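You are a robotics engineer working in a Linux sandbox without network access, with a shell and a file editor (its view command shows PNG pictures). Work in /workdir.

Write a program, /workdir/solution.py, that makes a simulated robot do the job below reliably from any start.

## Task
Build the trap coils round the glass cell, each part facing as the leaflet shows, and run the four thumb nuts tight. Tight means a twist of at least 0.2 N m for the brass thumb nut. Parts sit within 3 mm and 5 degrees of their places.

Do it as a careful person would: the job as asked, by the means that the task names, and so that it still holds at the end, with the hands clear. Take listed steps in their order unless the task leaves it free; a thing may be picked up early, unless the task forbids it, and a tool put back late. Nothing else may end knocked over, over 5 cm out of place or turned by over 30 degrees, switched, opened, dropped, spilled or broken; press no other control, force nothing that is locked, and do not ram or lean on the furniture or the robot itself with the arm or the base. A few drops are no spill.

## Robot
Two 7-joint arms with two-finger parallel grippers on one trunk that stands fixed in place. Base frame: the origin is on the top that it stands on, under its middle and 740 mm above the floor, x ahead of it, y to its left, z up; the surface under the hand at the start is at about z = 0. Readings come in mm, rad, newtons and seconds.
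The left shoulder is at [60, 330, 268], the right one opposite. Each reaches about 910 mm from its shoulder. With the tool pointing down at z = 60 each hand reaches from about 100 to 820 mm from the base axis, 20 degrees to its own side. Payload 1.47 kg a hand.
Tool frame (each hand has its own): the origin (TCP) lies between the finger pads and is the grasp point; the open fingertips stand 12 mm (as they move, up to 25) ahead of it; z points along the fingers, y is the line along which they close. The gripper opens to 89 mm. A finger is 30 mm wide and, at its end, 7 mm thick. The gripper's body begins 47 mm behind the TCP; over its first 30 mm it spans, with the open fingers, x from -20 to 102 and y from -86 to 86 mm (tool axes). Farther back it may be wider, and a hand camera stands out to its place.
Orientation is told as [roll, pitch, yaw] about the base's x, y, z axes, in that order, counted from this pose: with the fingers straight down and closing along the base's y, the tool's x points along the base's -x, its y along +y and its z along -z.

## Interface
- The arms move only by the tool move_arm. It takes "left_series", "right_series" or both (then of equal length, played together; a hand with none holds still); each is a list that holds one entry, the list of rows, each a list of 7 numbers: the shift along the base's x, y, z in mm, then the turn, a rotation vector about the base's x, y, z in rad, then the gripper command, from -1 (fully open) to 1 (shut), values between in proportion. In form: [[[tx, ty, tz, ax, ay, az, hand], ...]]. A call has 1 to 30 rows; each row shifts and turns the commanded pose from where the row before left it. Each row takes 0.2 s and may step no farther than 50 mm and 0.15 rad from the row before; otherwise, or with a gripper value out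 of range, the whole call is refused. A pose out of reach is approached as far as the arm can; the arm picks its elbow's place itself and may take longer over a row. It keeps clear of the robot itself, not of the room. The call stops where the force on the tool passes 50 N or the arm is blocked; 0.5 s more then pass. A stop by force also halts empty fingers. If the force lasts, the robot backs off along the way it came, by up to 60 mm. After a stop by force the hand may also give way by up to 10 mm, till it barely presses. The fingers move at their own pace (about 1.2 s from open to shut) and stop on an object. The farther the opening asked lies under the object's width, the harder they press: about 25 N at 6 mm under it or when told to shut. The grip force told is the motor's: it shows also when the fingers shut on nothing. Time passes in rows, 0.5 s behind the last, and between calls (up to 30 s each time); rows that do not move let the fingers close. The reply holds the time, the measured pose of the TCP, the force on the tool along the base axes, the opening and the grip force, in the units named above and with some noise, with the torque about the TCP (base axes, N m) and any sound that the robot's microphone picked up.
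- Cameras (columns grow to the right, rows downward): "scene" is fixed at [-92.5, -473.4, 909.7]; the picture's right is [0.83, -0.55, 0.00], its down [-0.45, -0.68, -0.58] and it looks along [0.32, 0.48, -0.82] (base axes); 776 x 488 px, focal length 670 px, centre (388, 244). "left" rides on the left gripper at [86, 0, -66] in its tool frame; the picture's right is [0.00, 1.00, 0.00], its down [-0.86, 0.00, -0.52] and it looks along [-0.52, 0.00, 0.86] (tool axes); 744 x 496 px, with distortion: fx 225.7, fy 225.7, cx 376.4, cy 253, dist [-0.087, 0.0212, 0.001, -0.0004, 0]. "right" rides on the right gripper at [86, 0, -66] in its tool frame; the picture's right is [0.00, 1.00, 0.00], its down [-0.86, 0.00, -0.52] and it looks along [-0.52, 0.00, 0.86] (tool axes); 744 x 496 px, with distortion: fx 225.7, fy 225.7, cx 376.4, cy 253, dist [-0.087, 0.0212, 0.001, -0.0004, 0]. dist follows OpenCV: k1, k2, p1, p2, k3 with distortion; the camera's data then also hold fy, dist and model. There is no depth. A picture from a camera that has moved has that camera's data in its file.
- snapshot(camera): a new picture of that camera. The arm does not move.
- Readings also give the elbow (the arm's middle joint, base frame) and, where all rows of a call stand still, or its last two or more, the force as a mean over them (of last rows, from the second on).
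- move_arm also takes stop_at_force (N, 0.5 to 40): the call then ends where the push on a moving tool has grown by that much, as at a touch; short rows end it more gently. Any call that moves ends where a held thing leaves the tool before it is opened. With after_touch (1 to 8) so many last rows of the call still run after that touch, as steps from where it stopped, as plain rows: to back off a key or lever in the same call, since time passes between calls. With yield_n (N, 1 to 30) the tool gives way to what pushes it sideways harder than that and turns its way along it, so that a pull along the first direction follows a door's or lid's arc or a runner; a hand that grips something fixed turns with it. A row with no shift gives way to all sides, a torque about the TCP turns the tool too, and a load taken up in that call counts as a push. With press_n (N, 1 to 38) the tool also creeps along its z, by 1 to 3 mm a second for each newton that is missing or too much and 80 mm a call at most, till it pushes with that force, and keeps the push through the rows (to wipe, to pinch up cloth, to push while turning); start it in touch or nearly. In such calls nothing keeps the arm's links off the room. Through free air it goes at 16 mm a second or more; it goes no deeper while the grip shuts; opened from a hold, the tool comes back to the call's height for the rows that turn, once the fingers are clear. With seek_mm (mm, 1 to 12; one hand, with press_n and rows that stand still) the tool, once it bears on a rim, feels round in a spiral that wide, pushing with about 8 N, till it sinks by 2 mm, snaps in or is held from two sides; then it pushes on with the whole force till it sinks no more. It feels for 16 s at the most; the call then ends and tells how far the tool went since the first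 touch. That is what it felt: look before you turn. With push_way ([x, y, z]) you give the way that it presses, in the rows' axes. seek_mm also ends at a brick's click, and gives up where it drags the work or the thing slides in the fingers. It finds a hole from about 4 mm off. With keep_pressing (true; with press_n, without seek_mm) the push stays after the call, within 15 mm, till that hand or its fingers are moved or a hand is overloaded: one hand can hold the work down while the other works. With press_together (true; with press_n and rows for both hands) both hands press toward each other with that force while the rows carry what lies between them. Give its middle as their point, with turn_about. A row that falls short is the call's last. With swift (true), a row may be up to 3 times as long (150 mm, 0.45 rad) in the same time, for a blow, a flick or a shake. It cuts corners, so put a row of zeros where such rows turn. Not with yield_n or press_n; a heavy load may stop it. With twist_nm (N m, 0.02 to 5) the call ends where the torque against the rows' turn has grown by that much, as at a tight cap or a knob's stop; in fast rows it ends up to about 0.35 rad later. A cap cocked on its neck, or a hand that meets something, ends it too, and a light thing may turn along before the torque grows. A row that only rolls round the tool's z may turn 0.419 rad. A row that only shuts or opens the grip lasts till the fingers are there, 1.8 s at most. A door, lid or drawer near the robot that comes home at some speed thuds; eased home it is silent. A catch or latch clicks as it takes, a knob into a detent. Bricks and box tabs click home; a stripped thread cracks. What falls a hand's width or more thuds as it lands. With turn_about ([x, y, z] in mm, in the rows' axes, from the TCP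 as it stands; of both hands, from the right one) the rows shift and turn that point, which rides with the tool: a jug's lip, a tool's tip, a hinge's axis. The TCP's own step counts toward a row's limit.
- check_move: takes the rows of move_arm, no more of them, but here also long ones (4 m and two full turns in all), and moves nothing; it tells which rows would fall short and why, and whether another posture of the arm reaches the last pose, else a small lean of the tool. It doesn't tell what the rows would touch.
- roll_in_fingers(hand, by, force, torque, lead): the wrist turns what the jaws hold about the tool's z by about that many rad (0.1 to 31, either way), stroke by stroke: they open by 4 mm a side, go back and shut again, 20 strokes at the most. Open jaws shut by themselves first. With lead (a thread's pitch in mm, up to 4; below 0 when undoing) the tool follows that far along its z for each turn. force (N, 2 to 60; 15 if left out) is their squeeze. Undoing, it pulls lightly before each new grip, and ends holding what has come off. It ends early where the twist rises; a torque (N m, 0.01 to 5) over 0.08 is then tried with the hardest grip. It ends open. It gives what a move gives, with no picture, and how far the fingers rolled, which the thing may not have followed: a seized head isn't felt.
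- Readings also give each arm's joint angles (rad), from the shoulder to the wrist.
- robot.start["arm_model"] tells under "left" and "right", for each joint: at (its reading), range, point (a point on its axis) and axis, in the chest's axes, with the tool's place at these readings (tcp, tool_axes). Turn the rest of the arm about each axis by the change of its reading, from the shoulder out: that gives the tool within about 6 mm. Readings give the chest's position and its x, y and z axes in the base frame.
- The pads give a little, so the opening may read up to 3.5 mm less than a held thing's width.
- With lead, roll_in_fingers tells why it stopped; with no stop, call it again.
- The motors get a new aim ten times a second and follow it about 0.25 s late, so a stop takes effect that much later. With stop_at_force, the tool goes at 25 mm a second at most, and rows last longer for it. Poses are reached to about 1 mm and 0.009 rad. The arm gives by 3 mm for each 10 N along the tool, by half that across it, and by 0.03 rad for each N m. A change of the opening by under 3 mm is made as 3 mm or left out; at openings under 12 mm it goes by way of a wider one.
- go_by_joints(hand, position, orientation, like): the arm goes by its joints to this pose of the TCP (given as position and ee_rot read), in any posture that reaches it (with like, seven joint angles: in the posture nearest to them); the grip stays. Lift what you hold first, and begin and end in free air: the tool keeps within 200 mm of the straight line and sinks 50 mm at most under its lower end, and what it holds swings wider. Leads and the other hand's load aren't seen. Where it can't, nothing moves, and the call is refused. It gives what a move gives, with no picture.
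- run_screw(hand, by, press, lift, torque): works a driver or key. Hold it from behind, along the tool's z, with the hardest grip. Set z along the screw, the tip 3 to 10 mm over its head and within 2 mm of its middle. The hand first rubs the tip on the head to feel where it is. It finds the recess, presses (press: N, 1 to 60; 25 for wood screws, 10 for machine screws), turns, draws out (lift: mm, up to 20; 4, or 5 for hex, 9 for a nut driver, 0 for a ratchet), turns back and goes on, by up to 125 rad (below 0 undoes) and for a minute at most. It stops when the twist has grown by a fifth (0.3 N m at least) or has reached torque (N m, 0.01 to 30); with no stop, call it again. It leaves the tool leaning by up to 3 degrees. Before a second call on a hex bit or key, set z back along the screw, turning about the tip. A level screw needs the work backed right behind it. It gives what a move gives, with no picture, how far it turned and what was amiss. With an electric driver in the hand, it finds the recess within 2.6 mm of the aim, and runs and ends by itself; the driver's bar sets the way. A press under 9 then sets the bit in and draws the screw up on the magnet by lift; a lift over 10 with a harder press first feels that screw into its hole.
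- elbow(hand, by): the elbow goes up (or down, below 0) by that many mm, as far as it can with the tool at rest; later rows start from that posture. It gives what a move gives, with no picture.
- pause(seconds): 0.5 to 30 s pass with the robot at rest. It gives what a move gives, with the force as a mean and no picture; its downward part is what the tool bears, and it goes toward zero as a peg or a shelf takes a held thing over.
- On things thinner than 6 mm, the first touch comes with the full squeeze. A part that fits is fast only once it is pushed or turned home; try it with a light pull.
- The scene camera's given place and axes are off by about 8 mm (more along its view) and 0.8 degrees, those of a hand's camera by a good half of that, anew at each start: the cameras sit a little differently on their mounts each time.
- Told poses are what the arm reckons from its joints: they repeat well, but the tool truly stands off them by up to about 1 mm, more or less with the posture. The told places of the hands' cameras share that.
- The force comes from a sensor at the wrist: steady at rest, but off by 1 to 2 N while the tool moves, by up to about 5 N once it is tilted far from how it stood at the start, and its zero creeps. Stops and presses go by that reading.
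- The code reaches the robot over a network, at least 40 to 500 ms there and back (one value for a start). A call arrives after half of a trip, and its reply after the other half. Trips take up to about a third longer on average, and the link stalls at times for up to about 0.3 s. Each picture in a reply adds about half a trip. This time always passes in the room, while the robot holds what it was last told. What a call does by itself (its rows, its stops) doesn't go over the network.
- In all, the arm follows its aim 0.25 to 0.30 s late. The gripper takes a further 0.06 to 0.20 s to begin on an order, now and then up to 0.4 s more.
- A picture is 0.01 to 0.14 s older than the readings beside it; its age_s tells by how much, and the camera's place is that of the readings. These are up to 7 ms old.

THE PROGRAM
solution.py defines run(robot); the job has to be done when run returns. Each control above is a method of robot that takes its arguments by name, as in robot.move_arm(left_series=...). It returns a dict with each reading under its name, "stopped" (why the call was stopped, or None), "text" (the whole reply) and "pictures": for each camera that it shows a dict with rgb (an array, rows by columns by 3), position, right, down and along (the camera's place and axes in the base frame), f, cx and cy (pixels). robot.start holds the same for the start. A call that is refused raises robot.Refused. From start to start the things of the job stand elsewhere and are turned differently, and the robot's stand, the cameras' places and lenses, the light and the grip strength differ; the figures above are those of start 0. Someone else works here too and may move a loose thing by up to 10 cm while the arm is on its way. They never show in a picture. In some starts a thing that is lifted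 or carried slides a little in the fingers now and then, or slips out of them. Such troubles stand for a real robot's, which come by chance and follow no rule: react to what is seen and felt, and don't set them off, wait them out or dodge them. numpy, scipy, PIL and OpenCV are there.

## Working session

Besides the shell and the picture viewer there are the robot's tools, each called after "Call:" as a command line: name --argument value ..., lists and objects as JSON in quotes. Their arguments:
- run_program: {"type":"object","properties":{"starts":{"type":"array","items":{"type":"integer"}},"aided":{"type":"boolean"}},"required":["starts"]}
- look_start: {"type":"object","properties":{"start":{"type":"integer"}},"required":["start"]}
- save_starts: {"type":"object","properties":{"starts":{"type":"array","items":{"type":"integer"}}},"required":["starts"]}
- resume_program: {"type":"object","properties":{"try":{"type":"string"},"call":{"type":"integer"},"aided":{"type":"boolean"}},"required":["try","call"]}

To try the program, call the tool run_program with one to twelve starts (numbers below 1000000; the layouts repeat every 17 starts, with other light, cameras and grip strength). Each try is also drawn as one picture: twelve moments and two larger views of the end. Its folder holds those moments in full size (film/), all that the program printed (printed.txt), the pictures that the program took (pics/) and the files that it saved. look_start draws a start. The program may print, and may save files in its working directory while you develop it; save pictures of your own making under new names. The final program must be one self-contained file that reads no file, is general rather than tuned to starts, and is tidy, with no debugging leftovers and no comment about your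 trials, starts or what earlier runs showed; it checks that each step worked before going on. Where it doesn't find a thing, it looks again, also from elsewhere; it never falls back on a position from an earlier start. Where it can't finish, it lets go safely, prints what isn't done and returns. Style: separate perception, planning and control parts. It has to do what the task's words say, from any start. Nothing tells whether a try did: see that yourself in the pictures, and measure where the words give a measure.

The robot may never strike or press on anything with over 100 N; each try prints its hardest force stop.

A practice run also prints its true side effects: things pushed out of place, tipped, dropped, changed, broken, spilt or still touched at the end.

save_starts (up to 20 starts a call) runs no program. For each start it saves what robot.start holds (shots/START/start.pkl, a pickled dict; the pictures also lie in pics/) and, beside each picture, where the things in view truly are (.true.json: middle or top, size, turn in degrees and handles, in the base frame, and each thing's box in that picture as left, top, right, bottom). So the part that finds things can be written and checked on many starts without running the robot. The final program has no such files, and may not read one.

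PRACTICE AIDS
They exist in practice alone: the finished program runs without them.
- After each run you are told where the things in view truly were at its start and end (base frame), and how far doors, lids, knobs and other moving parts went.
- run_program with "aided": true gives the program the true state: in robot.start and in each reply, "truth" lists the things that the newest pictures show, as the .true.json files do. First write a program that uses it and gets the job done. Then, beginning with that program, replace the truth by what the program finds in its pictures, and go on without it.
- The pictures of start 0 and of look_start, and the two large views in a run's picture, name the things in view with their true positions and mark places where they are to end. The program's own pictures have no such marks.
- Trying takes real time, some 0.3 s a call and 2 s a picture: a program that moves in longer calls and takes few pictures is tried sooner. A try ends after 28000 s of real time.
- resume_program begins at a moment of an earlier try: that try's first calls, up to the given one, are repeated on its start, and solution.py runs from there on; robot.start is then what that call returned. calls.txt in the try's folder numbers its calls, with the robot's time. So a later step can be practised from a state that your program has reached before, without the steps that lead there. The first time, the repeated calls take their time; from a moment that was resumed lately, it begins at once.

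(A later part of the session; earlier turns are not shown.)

View /workdir/pics/t.png

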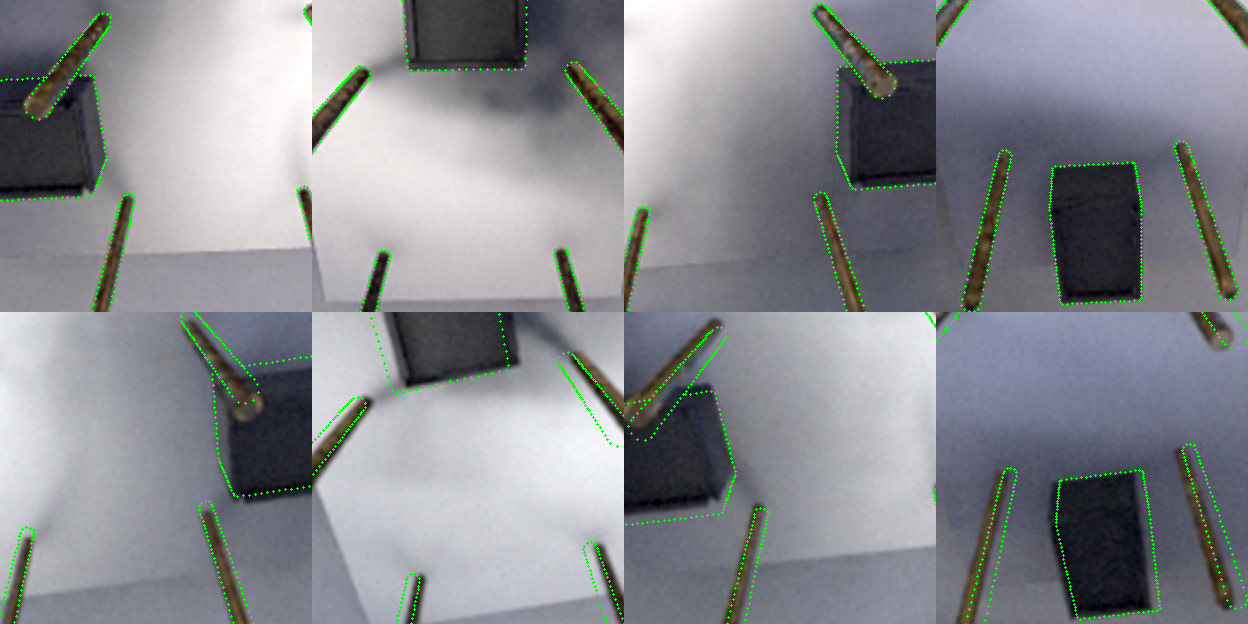

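```bash
cd /workdir && wc -l dev/p?.py dev/*.py | tail -40 && cat dev/build.sh && cat dev/p1.py
```

```text
   638 dev/p6.py
    55 dev/base.py
    36 dev/c1.py
    24 dev/cam.py
     3 dev/data.py
    88 dev/dbg.py
    38 dev/drop.py
    30 dev/e1.py
    35 dev/e2.py
    20 dev/e3.py
    10 dev/ed.py
    60 dev/fit0.py
    44 dev/lv.py
    33 dev/m1.py
    58 dev/m2.py
    16 dev/m3.py
    42 dev/mj.py
   301 dev/p1.py
   286 dev/p2.py
   490 dev/p3.py
   442 dev/p4.py
   152 dev/p5.py
   638 dev/p6.py
     4 dev/quick.py
  1797 dev/sol_014.py
    49 dev/t1.py
    20 dev/t10.py
     8 dev/t11.py
    16 dev/t1b.py
    26 dev/t2.py
     7 dev/t3.py
    13 dev/t4.py
    36 dev/t5.py
    13 dev/t6.py
    37 dev/t7.py
    19 dev/t8.py
    10 dev/t9.py
     8 dev/v1.py
    15 dev/v2.py
  7288 total
#!/bin/sh
# usage: build.sh [extra files]; no argument gives the clean solution
cd /workdir/dev; (for i in 1 2 3 4 5 6; do cat p$i.py; [ $i = 6 ] || echo; done; for f in "$@"; do cat $f; done) > ../solution.py; python3 -m py_compile ../solution.py && rm -rf ../__pycache__ && wc -l ../solution.py
"""Builds the trap coils round the glass cell and runs the four thumb nuts tight.

The file has four parts: the shapes of the things and of the hand, perception (finding and
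measuring things in the hand cameras' pictures), planning (grasps, clearance and routes) and
control (moving the arms and doing the job step by step). Lengths are mm, angles rad.
"""
import heapq
import math
import re
from collections import namedtuple
from contextlib import suppress
from functools import lru_cache, reduce
from itertools import product
from operator import itemgetter

import cv2
import numpy as np
from scipy import ndimage
from scipy.spatial.transform import Rotation

# =============================================================================================
# Shapes
# =============================================================================================

UP = np.array([0.0, 0.0, 1.0])
TURN = 2 * math.pi


def spin(vector):
    return Rotation.from_rotvec(vector).as_matrix()


def spin_of(matrix):
    return Rotation.from_matrix(matrix).as_rotvec()


def about_z(angle):
    return spin([0.0, 0.0, angle])


def unit(vectors):
    return vectors / (np.linalg.norm(vectors, axis=-1, keepdims=True) + 1e-12)


def wrap(angle):
    return (angle + math.pi) % TURN - math.pi


def axes_with(y, z):
    return np.stack([np.cross(y, z), y, z], 1)


def flat_distance(a, b):
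    return math.hypot(a[0] - b[0], a[1] - b[1])


class Pose:
    """A rigid placement: the axes R (as columns) and the origin t."""

    def __init__(self, t=(0.0, 0.0, 0.0), R=None):
        self.t = np.array(t, float)
        self.R = np.eye(3) if R is None else np.array(R, float)

    def __matmul__(self, other):
        return Pose(self.apply(other.t), self.R @ other.R)

    def inverse(self):
        return Pose(-self.t @ self.R, self.R.T)

    def apply(self, points):
        return np.asarray(points, float) @ self.R.T + self.t

    def local(self, points):
        return (np.asarray(points, float) - self.t) @ self.R

    def shifted(self, by):
        return Pose(self.t + by, self.R)

    def turned(self, vector, pivot):
        turn = spin(vector)
        return Pose(pivot + turn @ (self.t - pivot), turn @ self.R)

    @property
    def axis(self):
        return self.R[:, 2]

    @property
    def yaw(self):
        return math.atan2(self.R[1, 0], self.R[0, 0])

    @property
    def tilt(self):
        return math.acos(np.clip(self.R[2, 2], -1.0, 1.0))


def spaced(low, high, step):
    return np.linspace(low, high, max(2, math.ceil((high - low) / step) + 1))


def slab_span(start, ways, half):
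    """Where along each ray it enters and leaves the slab from -half to half."""
    ways = np.where(np.abs(ways) < 1e-9, 1e-9, ways)
    first, second = (-half - start) / ways, (half - start) / ways
    return np.minimum(first, second), np.maximum(first, second)


class Box:
    """A block between two corners. Only exact shapes are used for measuring."""

    def __init__(self, low, high, colour=None, exact=True, frame=Pose()):
        low, high = np.array(low, float), np.array(high, float)
        self.pose, self.half = frame @ Pose((low + high) / 2), (high - low) / 2
        self.colour, self.exact = colour, exact
        self.size = float(np.linalg.norm(self.half))

    def outline(self, eye, step):
        """Points on the outline as seen from eye, its direction there, and a way outward."""
        found = [np.zeros((0, 9))]
        for axis in range(3):
            a, b = (axis + 1) % 3, (axis + 2) % 3
            count = int(np.clip(2 * self.half[axis] / step, 2, 40))
            for side_a, side_b in ((1, 1), (1, -1), (-1, 1), (-1, -1)):
                if (eye[a] * side_a > self.half[a]) != (eye[b] * side_b > self.half[b]):
                    edge = np.zeros((count, 9))
                    edge[:, axis] = ((np.arange(count) + 0.5) * 2 / count - 1) * self.half[axis]
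                    edge[:, a], edge[:, b] = side_a * self.half[a], side_b * self.half[b]
                    edge[:, 3 + axis], edge[:, 6 + a], edge[:, 6 + b] = 1, side_a, side_b
                    found.append(edge)
        return np.hsplit(np.vstack(found), 3)

    def entry(self, eye, ways):
        """The multiple of each way at which its ray from eye meets the shape, or infinity."""
        enter, leave = slab_span(eye, ways, self.half)
        enter, leave = enter.max(axis=1), leave.min(axis=1)
        return np.where((enter < leave) & (leave > 0), enter, np.inf)

    def surface(self, step):
        grid = np.stack(np.meshgrid(*[spaced(-h, h, step) for h in self.half]), -1).reshape(-1, 3)
        return grid[(np.abs(grid) > self.half - 1e-6).any(axis=1)]


class Tube:
    """An upright cylinder, with or without a bore. It answers the same questions as Box."""

    def __init__(self, x, y, radius, low, high, colour=None, bore=0.0, exact=True):
        self.pose, self.half = Pose((x, y, (low + high) / 2)), (high - low) / 2
        self.radius, self.bore, self.colour, self.exact = radius, bore, colour, exact
        self.size = math.hypot(radius, self.half)

    def outline(self, eye, step):
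        found = [np.zeros((0, 9))]
        for radius, outward in ((self.radius, 1), (self.bore, -1))[:2 if self.bore else 1]:
            angles = np.linspace(0, TURN, int(np.clip(TURN * radius / step, 10, 100)), False)
            radial = np.stack([np.cos(angles), np.sin(angles), 0 * angles], 1)
            along = np.cross(UP, radial)
            wall_seen = (radial @ eye - radius) * outward > 0
            for end in (1, -1):
                rim = np.hstack([radius * radial + end * self.half * UP, along,
                                 outward * radial + end * UP])
                found.append(rim[wall_seen != (eye[2] * end > self.half)])
        away = math.hypot(eye[0], eye[1])
        if self.radius < min(away, 3 * self.half):
            count = int(np.clip(2 * self.half / step, 2, 30))
            heights = ((np.arange(count) + 0.5) * 2 / count - 1) * self.half
            for side in (1, -1):
                angle = math.atan2(eye[1], eye[0]) + side * math.acos(self.radius / away)
                radial = np.array([math.cos(angle), math.sin(angle), 0.0])
                wall = np.tile([*self.radius * radial, *UP, *radial], (count, 1))
                wall[:, 2] = heights
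                found.append(wall)
        return np.hsplit(np.vstack(found), 3)

    def entry(self, eye, ways):
        enter, leave = slab_span(eye[2], ways[:, 2], self.half)
        rate = ways[:, 0] ** 2 + ways[:, 1] ** 2 + 1e-12
        nearest = -(ways[:, :2] @ eye[:2]) / rate
        miss = eye[:2] @ eye[:2] - nearest ** 2 * rate
        within = np.sqrt(np.maximum(self.radius ** 2 - miss, 0) / rate)
        enter, leave = np.maximum(enter, nearest - within), np.minimum(leave, nearest + within)
        hit = (enter < leave) & (leave > 0)
        if self.bore:
            hollow = np.sqrt(np.maximum(self.bore ** 2 - miss, 0) / rate)
            in_bore = np.abs(enter - nearest) < hollow
            enter = np.where(in_bore, nearest + hollow, enter)
            hit &= enter < leave
        return np.where(hit, enter, np.inf)

    def surface(self, step):
        found = []
        for radius in spaced(self.bore, self.radius, step):
            angles = np.linspace(0, TURN, max(8, math.ceil(TURN * radius / step)), False)
            wall = radius in (self.bore, self.radius)
            for z in spaced(-self.half, self.half, step if wall else np.inf):
                found.append(np.stack([radius * np.cos(angles), radius * np.sin(angles),
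                                       z + 0 * angles], 1))
        return np.vstack(found)


class Kind:
    """What a thing is made of. Its frame lies in its underside when it stands upright."""

    def __init__(self, name, shapes, height, grain=3.0):
        self.name, self.shapes, self.height = name, shapes, height
        self.points = np.vstack([s.pose.apply(s.surface(grain)) for s in shapes])
        self.middle = height / 2 * UP
        self.size = float(np.linalg.norm(self.points - self.middle, axis=1).max())


class Thing:
    def __init__(self, kind, pose):
        self.kind, self.pose = kind, pose

    @property
    def middle(self):
        return self.pose.apply(self.kind.middle)

    @property
    def points(self):
        return self.pose.apply(self.kind.points)

    @property
    def top(self):
        return self.points[:, 2].max()


RODS = [(40.0, -40.0), (-40.0, 40.0), (-40.0, -40.0), (40.0, 40.0)]
ROD_TOP = 113.4
BASE_TOP = 21.0
BOARD_TOP = 8.0
NUT_RESTING, NUT_TIGHT = 110.5, 105.0


def ring_shapes(colour, radius, height, ears):
    shapes = [Tube(0, 0, radius, 0, height, colour, bore=18.0)]
    for x, y in RODS:
        shapes.append(Tube(x, y, 9.25, *ears, colour, bore=4.15))
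        shapes.append(Tube(0.8 * x, 0.8 * y, 8.5, *ears, colour, exact=False))
    return shapes


def coil_kind(colour, ears):
    connector = Box((43, -11, 3), (58, 11, 16), "white", exact=False)
    return Kind(f"{colour} coil", ring_shapes(colour, 44.0, 19.0, ears) + [connector], 19.0)


BARBS = [Box((-62, y - 3, 1.5), (-42, y + 3, 6.5), "barb", exact=False) for y in (-12, 12)]
PLATE = Kind("copper plate", ring_shapes("copper", 43.6, 8.0, (0, 8)) + BARBS, 8.0)
RED_COIL = coil_kind("red", (0, 4.5))
BLUE_COIL = coil_kind("blue", (14.2, 18.8))
RINGS = (PLATE, RED_COIL, BLUE_COIL)
CELL = Kind("glass cell", [Tube(0, 5.5, 10.6, 34.6, 43.8, "green"),
                           Box((-14.5, -23.2, 0), (14.5, 23.2, 29.4), "steel"),
                           Box((-10.9, -94.3, 4.2), (10.9, -27.3, 25.9), "glass")], 44.0)
SPACER = Kind("spacer", [Tube(0, 0, 7.85, 0.2, 57.8, "black")], 58.0, 2.0)
NUT = Kind("thumb nut", [Tube(0, 0, 12.9, 5.4, 14.7, "brass"), Tube(0, 0, 7.6, 0.2, 5.4, "brass"),
                         Tube(0, 0, 3.0, 14.7, 14.9, "hole"), Tube(0, 0, 3.0, 0, 0.2, "hole")],
           15.0, 2.0)
ROUND = (SPACER, NUT)
PARTS = (*RINGS, CELL, *ROUND)
STAND = Kind("stand", [Tube(x, y, 2.9, BASE_TOP, ROD_TOP, "rod") for x, y in RODS]
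             + [Box((-18.8, 47, BASE_TOP), (18.8, 101.5, 54), "black"),
                Box((-71.5, -65.5, 0), (71.5, 107.5, BASE_TOP), exact=False)], ROD_TOP, 4.0)
BOARD = Kind("peg board", [Box((-52, -105, BOARD_TOP - 0.5), (52, 105, BOARD_TOP), "white")]
             + [Tube(25, y, 2.0, BOARD_TOP, 24, "peg", exact=False) for y in (-78, -26, 26, 78)],
             24.0, 4.0)
LEAFLET = Kind("leaflet", [
    Box((-1, -210, 0), (0, 210, 297), "paper", frame=Pose(R=spin([0, 0.47, 0]))),
    Box((0, -210, 0), (1, 210, 270), exact=False, frame=Pose((193, 0, 0), spin([0, -0.22, 0])))],
    265.0, 4.0)
ROBOT_BODY = Kind("robot", [Tube(0, 0, 50, 0, 500, exact=False)]
                  + [Tube(60, y, radius, 0, top, exact=False)
                     for y in (330, -330) for radius, top in ((46, 330), (63, 10))], 500.0, 4.0)

DOWNWARD = np.diag([-1.0, 1.0, -1.0])
FULL_OPENING = 88.8


def fingertip(opening):
    """How far the fingertips stand ahead of the TCP at this opening."""
    return math.sqrt(55.0 ** 2 - (opening / 2 - 8.9) ** 2) - 30.04


def finger_boxes(opening):
    """The two fingers with their linkage, in the tool frame."""
    tip, inner = fingertip(opening), opening / 2
    knuckle = np.interp(opening, (27, 53, 89), (62, 73, 86))
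    boxes = []
    for side in (1, -1):
        for wide, near, far, back, front in ((15, inner, inner + 7, tip - 11, tip),
                                             (15, inner, inner + 12.5, tip - 45, tip - 11),
                                             (15, inner, inner + 30, tip - 65, tip - 40),
                                             (18, inner, knuckle, -85, tip - 55)):
            near, far = sorted((side * near, side * far))
            boxes.append(Box((-wide, near, back), (wide, far, front)))
    return boxes


PALM_BOXES = [Box((-24, -53, -85), (24, 53, -47)), Box((-38, -53, -160), (38, 53, -80))]
CAMERA_BOXES = [Box((70, -16, -88), (104, 16, -53)), Box((20, -20, -160), (104, 20, -85))]
WRIST_TUBE = Tube(0, 0, 48, -290, -160)
```

```bash
cd /workdir && cat dev/p2.py
```

```text
# =============================================================================================
# Perception: pictures, outlines and fits
# =============================================================================================

def ramp(values, zero, one):
    return np.clip((values - zero) / (one - zero), 0.0, 1.0)


# How much a tone looks like each surface. A tone is log(red / green), log(green / blue) and
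# log brightness, all taken against the grey of the table in the same picture.
LIKENESS = {
    "red": lambda u, v, b: ramp(u - np.abs(v), 0.15, 0.5),
    "blue": lambda u, v, b: ramp(np.minimum(-u, -v), 0.12, 0.3),
    "green": lambda u, v, b: ramp(np.minimum(-u, v), 0.05, 0.25),
    "copper": lambda u, v, b: ramp(np.minimum(2 * u, v), 0.08, 0.26) * ramp(u - v, 0.5, 0.25),
    "brass": lambda u, v, b: ramp(v - 0.8 * np.abs(u), 0.06, 0.24) * ramp(u, -0.25, -0.1),
    "rod": lambda u, v, b: ramp(u + v, 0.05, 0.4),
    "barb": lambda u, v, b: ramp(u + v - 0.5 * np.minimum(b, 0), 0.0, 0.6),
    "glass": lambda u, v, b: ramp(-u, 0.02, 0.12) * ramp(np.abs(v), 0.35, 0.2),
    "black": lambda u, v, b: ramp(b, 0.2, -1.2) * ramp(np.hypot(u, v), 0.45, 0.2),
    "hole": lambda u, v, b: ramp(b, 0.6, -1.8),
    "peg": lambda u, v, b: ramp(b, 0.7, -0.3),
    "white": lambda u, v, b: ramp(b, -0.1, 0.4) * ramp(np.hypot(u, v), 0.3, 0.18),
    "paper": lambda u, v, b: ramp(b, -0.5, 0.5),
    "table": lambda u, v, b: ramp(np.hypot(u, v), 0.25, 0.15) * ramp(b, -1.0, -0.6),
}

Edges = namedtuple("Edges", "points slopes misses strength contrast colours")


class Camera:
    """A hand camera.

    Its correction is the pose that it truly has within the told one; its shift brings what its
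    arm reckons into line with what the other arm does.
    """

    def __init__(self):
        self.correction = Pose()
        self.shift = np.zeros(3)


class View:
    """One picture of a hand camera, taken with the tool at this pose and opening."""

    def __init__(self, picture, camera, tool, opening):
        axes = np.stack([picture[key] for key in ("right", "down", "along")], 1)
        self.told = Pose(picture["position"], Rotation.from_matrix(axes).as_matrix())
        self.camera, self.tool = camera, tool
        self.focal = np.array([picture["f"], picture.get("fy", picture["f"])], float)
        self.centre = np.array([picture["cx"], picture["cy"]], float)
        self.distortion = [float(k) for k in picture.get("dist", [0.0] * 5)]
        self.image = cv2.GaussianBlur(np.asarray(picture["rgb"], np.float32), (0, 0), 0.6)
        self.free = self._free_of_hand(tool, opening)
        self.grey = self._table_grey()

    @property
    def pose(self):
        return (self.told @ self.camera.correction).shifted(self.camera.shift)

    def _pixels(self, points):
        depth = np.maximum(points[..., 2], 1e-3)
        x, y = np.clip(points[..., 0] / depth, -3, 3), np.clip(points[..., 1] / depth, -3, 3)
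        k1, k2, p1, p2, k3 = self.distortion
        r2 = x * x + y * y
        scale = 1 + r2 * (k1 + r2 * (k2 + r2 * k3))
        u = x * scale + 2 * p1 * x * y + p2 * (r2 + 2 * x * x)
        v = y * scale + p1 * (r2 + 2 * y * y) + 2 * p2 * x * y
        return np.stack([u, v], -1) * self.focal + self.centre

    def project(self, points):
        return self._pixels(self.pose.local(points))

    def _free_of_hand(self, tool, opening):
        free = np.zeros(self.image.shape[:2], np.uint8)
        free[4:-4, 4:-4] = 1
        for box in finger_boxes(opening) + PALM_BOXES[:1]:
            pixels = self.project((tool @ box.pose).apply(box.surface(15.0)))
            cv2.fillConvexPoly(free, cv2.convexHull(pixels.astype(np.int32)), 0)
        return cv2.erode(free, np.ones((5, 5), np.uint8))

    def _table_grey(self):
        x, y = np.meshgrid(np.arange(100, 500, 10.0), np.arange(-520, 520, 10.0))
        pixels = self.project(np.stack([x, y, 0 * x], -1))
        colours = self.sample(pixels)[self.shows(pixels)]
        return np.median(colours if len(colours) > 100 else self.image[self.free > 0], axis=0)

    def shows(self, pixels):
        column = np.clip(pixels[..., 0], 0, self.free.shape[1] - 1).astype(int)
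        row = np.clip(pixels[..., 1], 0, self.free.shape[0] - 1).astype(int)
        return self.free[row, column] > 0

    def sample(self, pixels, mode=cv2.INTER_LINEAR):
        return cv2.remap(self.image, pixels.astype(np.float32), None, mode,
                         borderMode=cv2.BORDER_REPLICATE)

    def tones(self, colours):
        logs = np.log((np.maximum(colours, 0) + 8) / (self.grey + 8))
        red, green, blue = logs[..., 0], logs[..., 1], logs[..., 2]
        return red - green, green - blue, (red + green + blue) / 3


def first_met(things, eye, points):
    """At what multiple of the way to each point its ray first meets a thing, and the colour there."""
    entries, colours = np.full(len(points), np.inf), np.full(len(points), None)
    for thing in things:
        for shape in thing.kind.shapes:
            pose = thing.pose @ shape.pose
            entry = shape.entry(pose.local(eye), (points - eye) @ pose.R)
            colours[entry < entries] = shape.colour
            entries = np.minimum(entries, entry)
    return entries, colours


def hidden_by(things, eye, points):
    """Which of the points lie behind one of the things."""
    target = points.mean(axis=0)
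    spread, way = np.linalg.norm(points - target, axis=1).max(), target - eye

    def in_the_way(thing):
        share = np.clip((thing.middle - eye) @ way / (way @ way), 0, 1)
        return np.linalg.norm(eye + share * way - thing.middle) < thing.kind.size + spread

    return first_met(filter(in_the_way, things), eye, points)[0] < 0.995


def outline(thing, view, others, cues):
    """The visible outline of a thing: points, the outward normal there, and the colours.

    It is that of the exact shapes, or with cues that of the shapes that are only cues.
    """
    shapes = thing.kind.shapes
    eye = thing.pose.local(view.pose.t)
    step = 2.5 * np.linalg.norm(eye - thing.kind.middle) / view.focal[0]
    points, normals, colours = [], [], []
    for shape in shapes:
        if shape.colour and shape.exact != cues:
            spots, along, outward = shape.outline(shape.pose.local(eye), step)
            across = unit(np.cross(spots - shape.pose.local(eye), along))
            across *= np.sign(np.sum(across * outward, axis=1, keepdims=True))
            points.append(shape.pose.apply(spots))
            normals.append(across @ shape.pose.R.T)
            colours += [shape.colour] * len(spots)
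    points, normals, colours = np.vstack(points), np.vstack(normals), np.array(colours)
    keep = view.shows(view.project(thing.pose.apply(points)))
    ways = points + 0.3 * normals - eye
    for shape in shapes:
        entry = shape.entry(shape.pose.local(eye), ways @ shape.pose.R)
        keep &= np.where(colours == shape.colour, np.isinf(entry), entry > 0.995)
    points, normals = thing.pose.apply(points[keep]), normals[keep] @ thing.pose.R.T
    others = [other for other in others if other is not thing]
    seen = ~hidden_by(others, view.pose.t, points) if len(points) else np.zeros(0, bool)
    return points[seen], normals[seen], colours[keep][seen]


def trace(thing, view, others, reach, cues=False):
    """Looks for the picture's edge within about reach pixels of each point of the outline.

    misses tell how far outward it lies, slopes how the outline moves with the point (pixels
    per mm), and contrast how much more the inside looks like the thing than the outside.
    """
    points, normals, colours = outline(thing, view, others, cues)
    if not len(points):
        return Edges(points, points, *[np.zeros(0)] * 3, colours)
    pixels = view.project(points)
    jacobian = np.stack([view.project(points + 0.1 * axis) - pixels for axis in np.eye(3)], 2) * 10
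    along = np.einsum("nij,nj->ni", jacobian, np.cross(points - view.pose.t, normals))
    across = unit(along[:, ::-1] * [1, -1])
    across *= np.sign(np.einsum("ni,nij,nj->n", across, jacobian, normals))[:, None]
    slopes = np.einsum("ni,nij->nj", across, jacobian)

    stride = 0.25 if reach < 2 else 0.5
    near, far = round(0.5 / stride), round(1.5 / stride)
    offsets = stride * np.arange(-round(2.5 * reach / stride) - far,
                                 round(2.5 * reach / stride) + far + 1)
    profiles = view.sample(pixels[:, None] + offsets[:, None] * across[:, None], cv2.INTER_CUBIC)
    likeness = np.zeros(profiles.shape[:2])
    for colour in set(colours) & set(LIKENESS):
        likeness[colours == colour] = LIKENESS[colour](*view.tones(profiles[colours == colour]))
    contrast = likeness[:, :-2 * far] - likeness[:, 2 * far:]
    profiles, offsets = profiles[:, far - near:near - far], offsets[far:-far]
    steepness = np.linalg.norm(profiles[:, 2 * near:] - profiles[:, :-2 * near], axis=2)
    before, middle, after = steepness[:, :-2], steepness[:, 1:-1], steepness[:, 2:]
    merit = middle * ((middle >= before) & (middle > after))
    merit *= np.maximum(contrast[:, 1:-1] + 0.15, 0.03) * np.exp(-0.5 * (offsets[1:-1] / reach) ** 2)
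    best = np.arange(len(points)), merit.argmax(axis=1)
    bend = np.minimum(before[best] - 2 * middle[best] + after[best], -1e-6)
    misses = offsets[1:-1][best[1]] + stride * np.clip((before - after)[best] / bend / 2, -1, 1)
    strength = ramp(middle[best], 3, 10) * (merit[best] > 0)
    return Edges(points, slopes, misses, strength, contrast[:, len(offsets) // 2], colours)


def robust_step(rows, misses, weights, spread, so_far, reach):
    """The step that best explains the misses, where all steps together stay within spread."""
    rows = rows * spread
    prior = np.divide(so_far, spread, out=np.zeros(len(spread)), where=spread > 0)
    step = np.zeros(len(spread))
    for scale in (1.5, 0.8, 0.5, 0.4):
        trust = weights / (1 + ((misses - rows @ step) / (scale * reach)) ** 2)
        step = np.linalg.solve(rows.T @ (rows * trust[:, None]) + np.eye(len(spread)),
                               rows.T @ (trust * misses) - prior)
    return step * spread


def motion_rows(edges, pivot, axes):
    """How the outline moves with a shift along these axes and a turn about them at pivot."""
    return np.hstack([edges.slopes @ axes, np.cross(edges.points - pivot, edges.slopes) @ axes])


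# How far a fit may move a thing: shifts along x, y and z, then turns about them.
ON_LEVEL = (20, 20, 0, 0, 0, 0.3)
ANY_WAY = (20, 20, 20, 0.3, 0.3, 0.3)


def fit(thing, views, others, spread, reaches=(4, 2.5, 1.5, 1, 1), axes=np.eye(3)):
    """Moves the thing until its outline lies on the edges in the pictures."""
    spread, so_far = np.array(spread, float), np.zeros(6)
    for reach in reaches:
        traces = [trace(thing, view, others, reach) for view in views]
        rows = np.vstack([motion_rows(edges, thing.middle, axes) for edges in traces])
        step = robust_step(rows, np.concatenate([edges.misses for edges in traces]),
                           np.concatenate([edges.strength for edges in traces]),
                           spread, so_far, reach)
        thing.pose = thing.pose.turned(axes @ step[3:], thing.middle).shifted(axes @ step[:3])
        so_far += step


def match(thing, views, others):
    """The share of the thing's visible outline that the pictures bear out, and its length."""
    marks = []
    for view in views:
        edges = trace(thing, view, others, 1.5)
        coloured = np.where(edges.colours == "steel", 1.0, 0.4 + ramp(edges.contrast, 0, 0.35) * 0.6)
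        marks.append(edges.strength * coloured * np.exp(-0.5 * (edges.misses / 0.7) ** 2))
    marks = np.concatenate(marks)
    return float(marks.sum()) / (len(marks) + 5), len(marks)


def refit(thing, views, others, tight, loose, axes=np.eye(3)):
    """The thing fitted within the tight spread, unless the loose one is clearly better."""
    others = [other for other in others if other is not thing]
    near, far = Thing(thing.kind, thing.pose), Thing(thing.kind, thing.pose)
    fit(near, views, others, tight, (2.5, 1.5, 1, 1), axes)
    fit(far, views, others, loose, (10, 7, 4, 2.5, 1.5, 1, 1), axes)
    near_match, far_match = match(near, views, others)[0], match(far, views, others)[0]
    return (far, far_match) if far_match > near_match + 0.12 else (near, near_match)


def nearest_views(point, views, count):
    """The views that show this point from nearest."""
    showing = [view for view in views if view.shows(view.project(point))]
    return sorted(showing, key=lambda view: np.linalg.norm(view.pose.t - point))[:count]


def calibrate(camera, views, things, others, reaches):
    """Finds how the camera sits on its mount, along with the places of the things."""
    spread = np.array([5, 5, 5, 0.012, 0.012, 0.012] + [*ON_LEVEL] * len(things), float)
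    so_far = np.zeros(len(spread))
    so_far[:6] = [*camera.correction.t, *spin_of(camera.correction.R)]
    for reach in reaches:
        rows, traces = [], []
        for index, thing in enumerate(things, 1):
            for view in nearest_views(thing.middle, views, len(views)):
                edges = trace(thing, view, others, reach)
                block = np.zeros((len(edges.points), len(spread)))
                block[:, :6] = -motion_rows(edges, view.pose.t, view.pose.R)
                block[:, 6 * index:6 * index + 6] = motion_rows(edges, thing.middle, np.eye(3))
                rows.append(block)
                traces.append(edges)
        if not traces:
            return
        step = robust_step(np.vstack(rows), np.concatenate([edges.misses for edges in traces]),
                           np.concatenate([edges.strength for edges in traces]),
                           spread, so_far, reach)
        so_far += step
        camera.correction = camera.correction @ Pose(step[:3], spin(step[3:6]))
        for thing, move in zip(things, step[6:].reshape(-1, 6)):
            thing.pose = thing.pose.turned(move[3:], thing.middle).shifted(move[:3])


def reading_offset(views):
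    """How far the tool stands, level, off its reading, where the camera's told place is right."""
    rows = np.vstack([np.hstack([view.tool.R, np.eye(3)[:, :2]]) for view in views])
    gaps = np.concatenate([view.told.t - view.tool.t for view in views])
    return np.append(np.linalg.lstsq(rows, gaps, rcond=None)[0][3:], 0.0)
```

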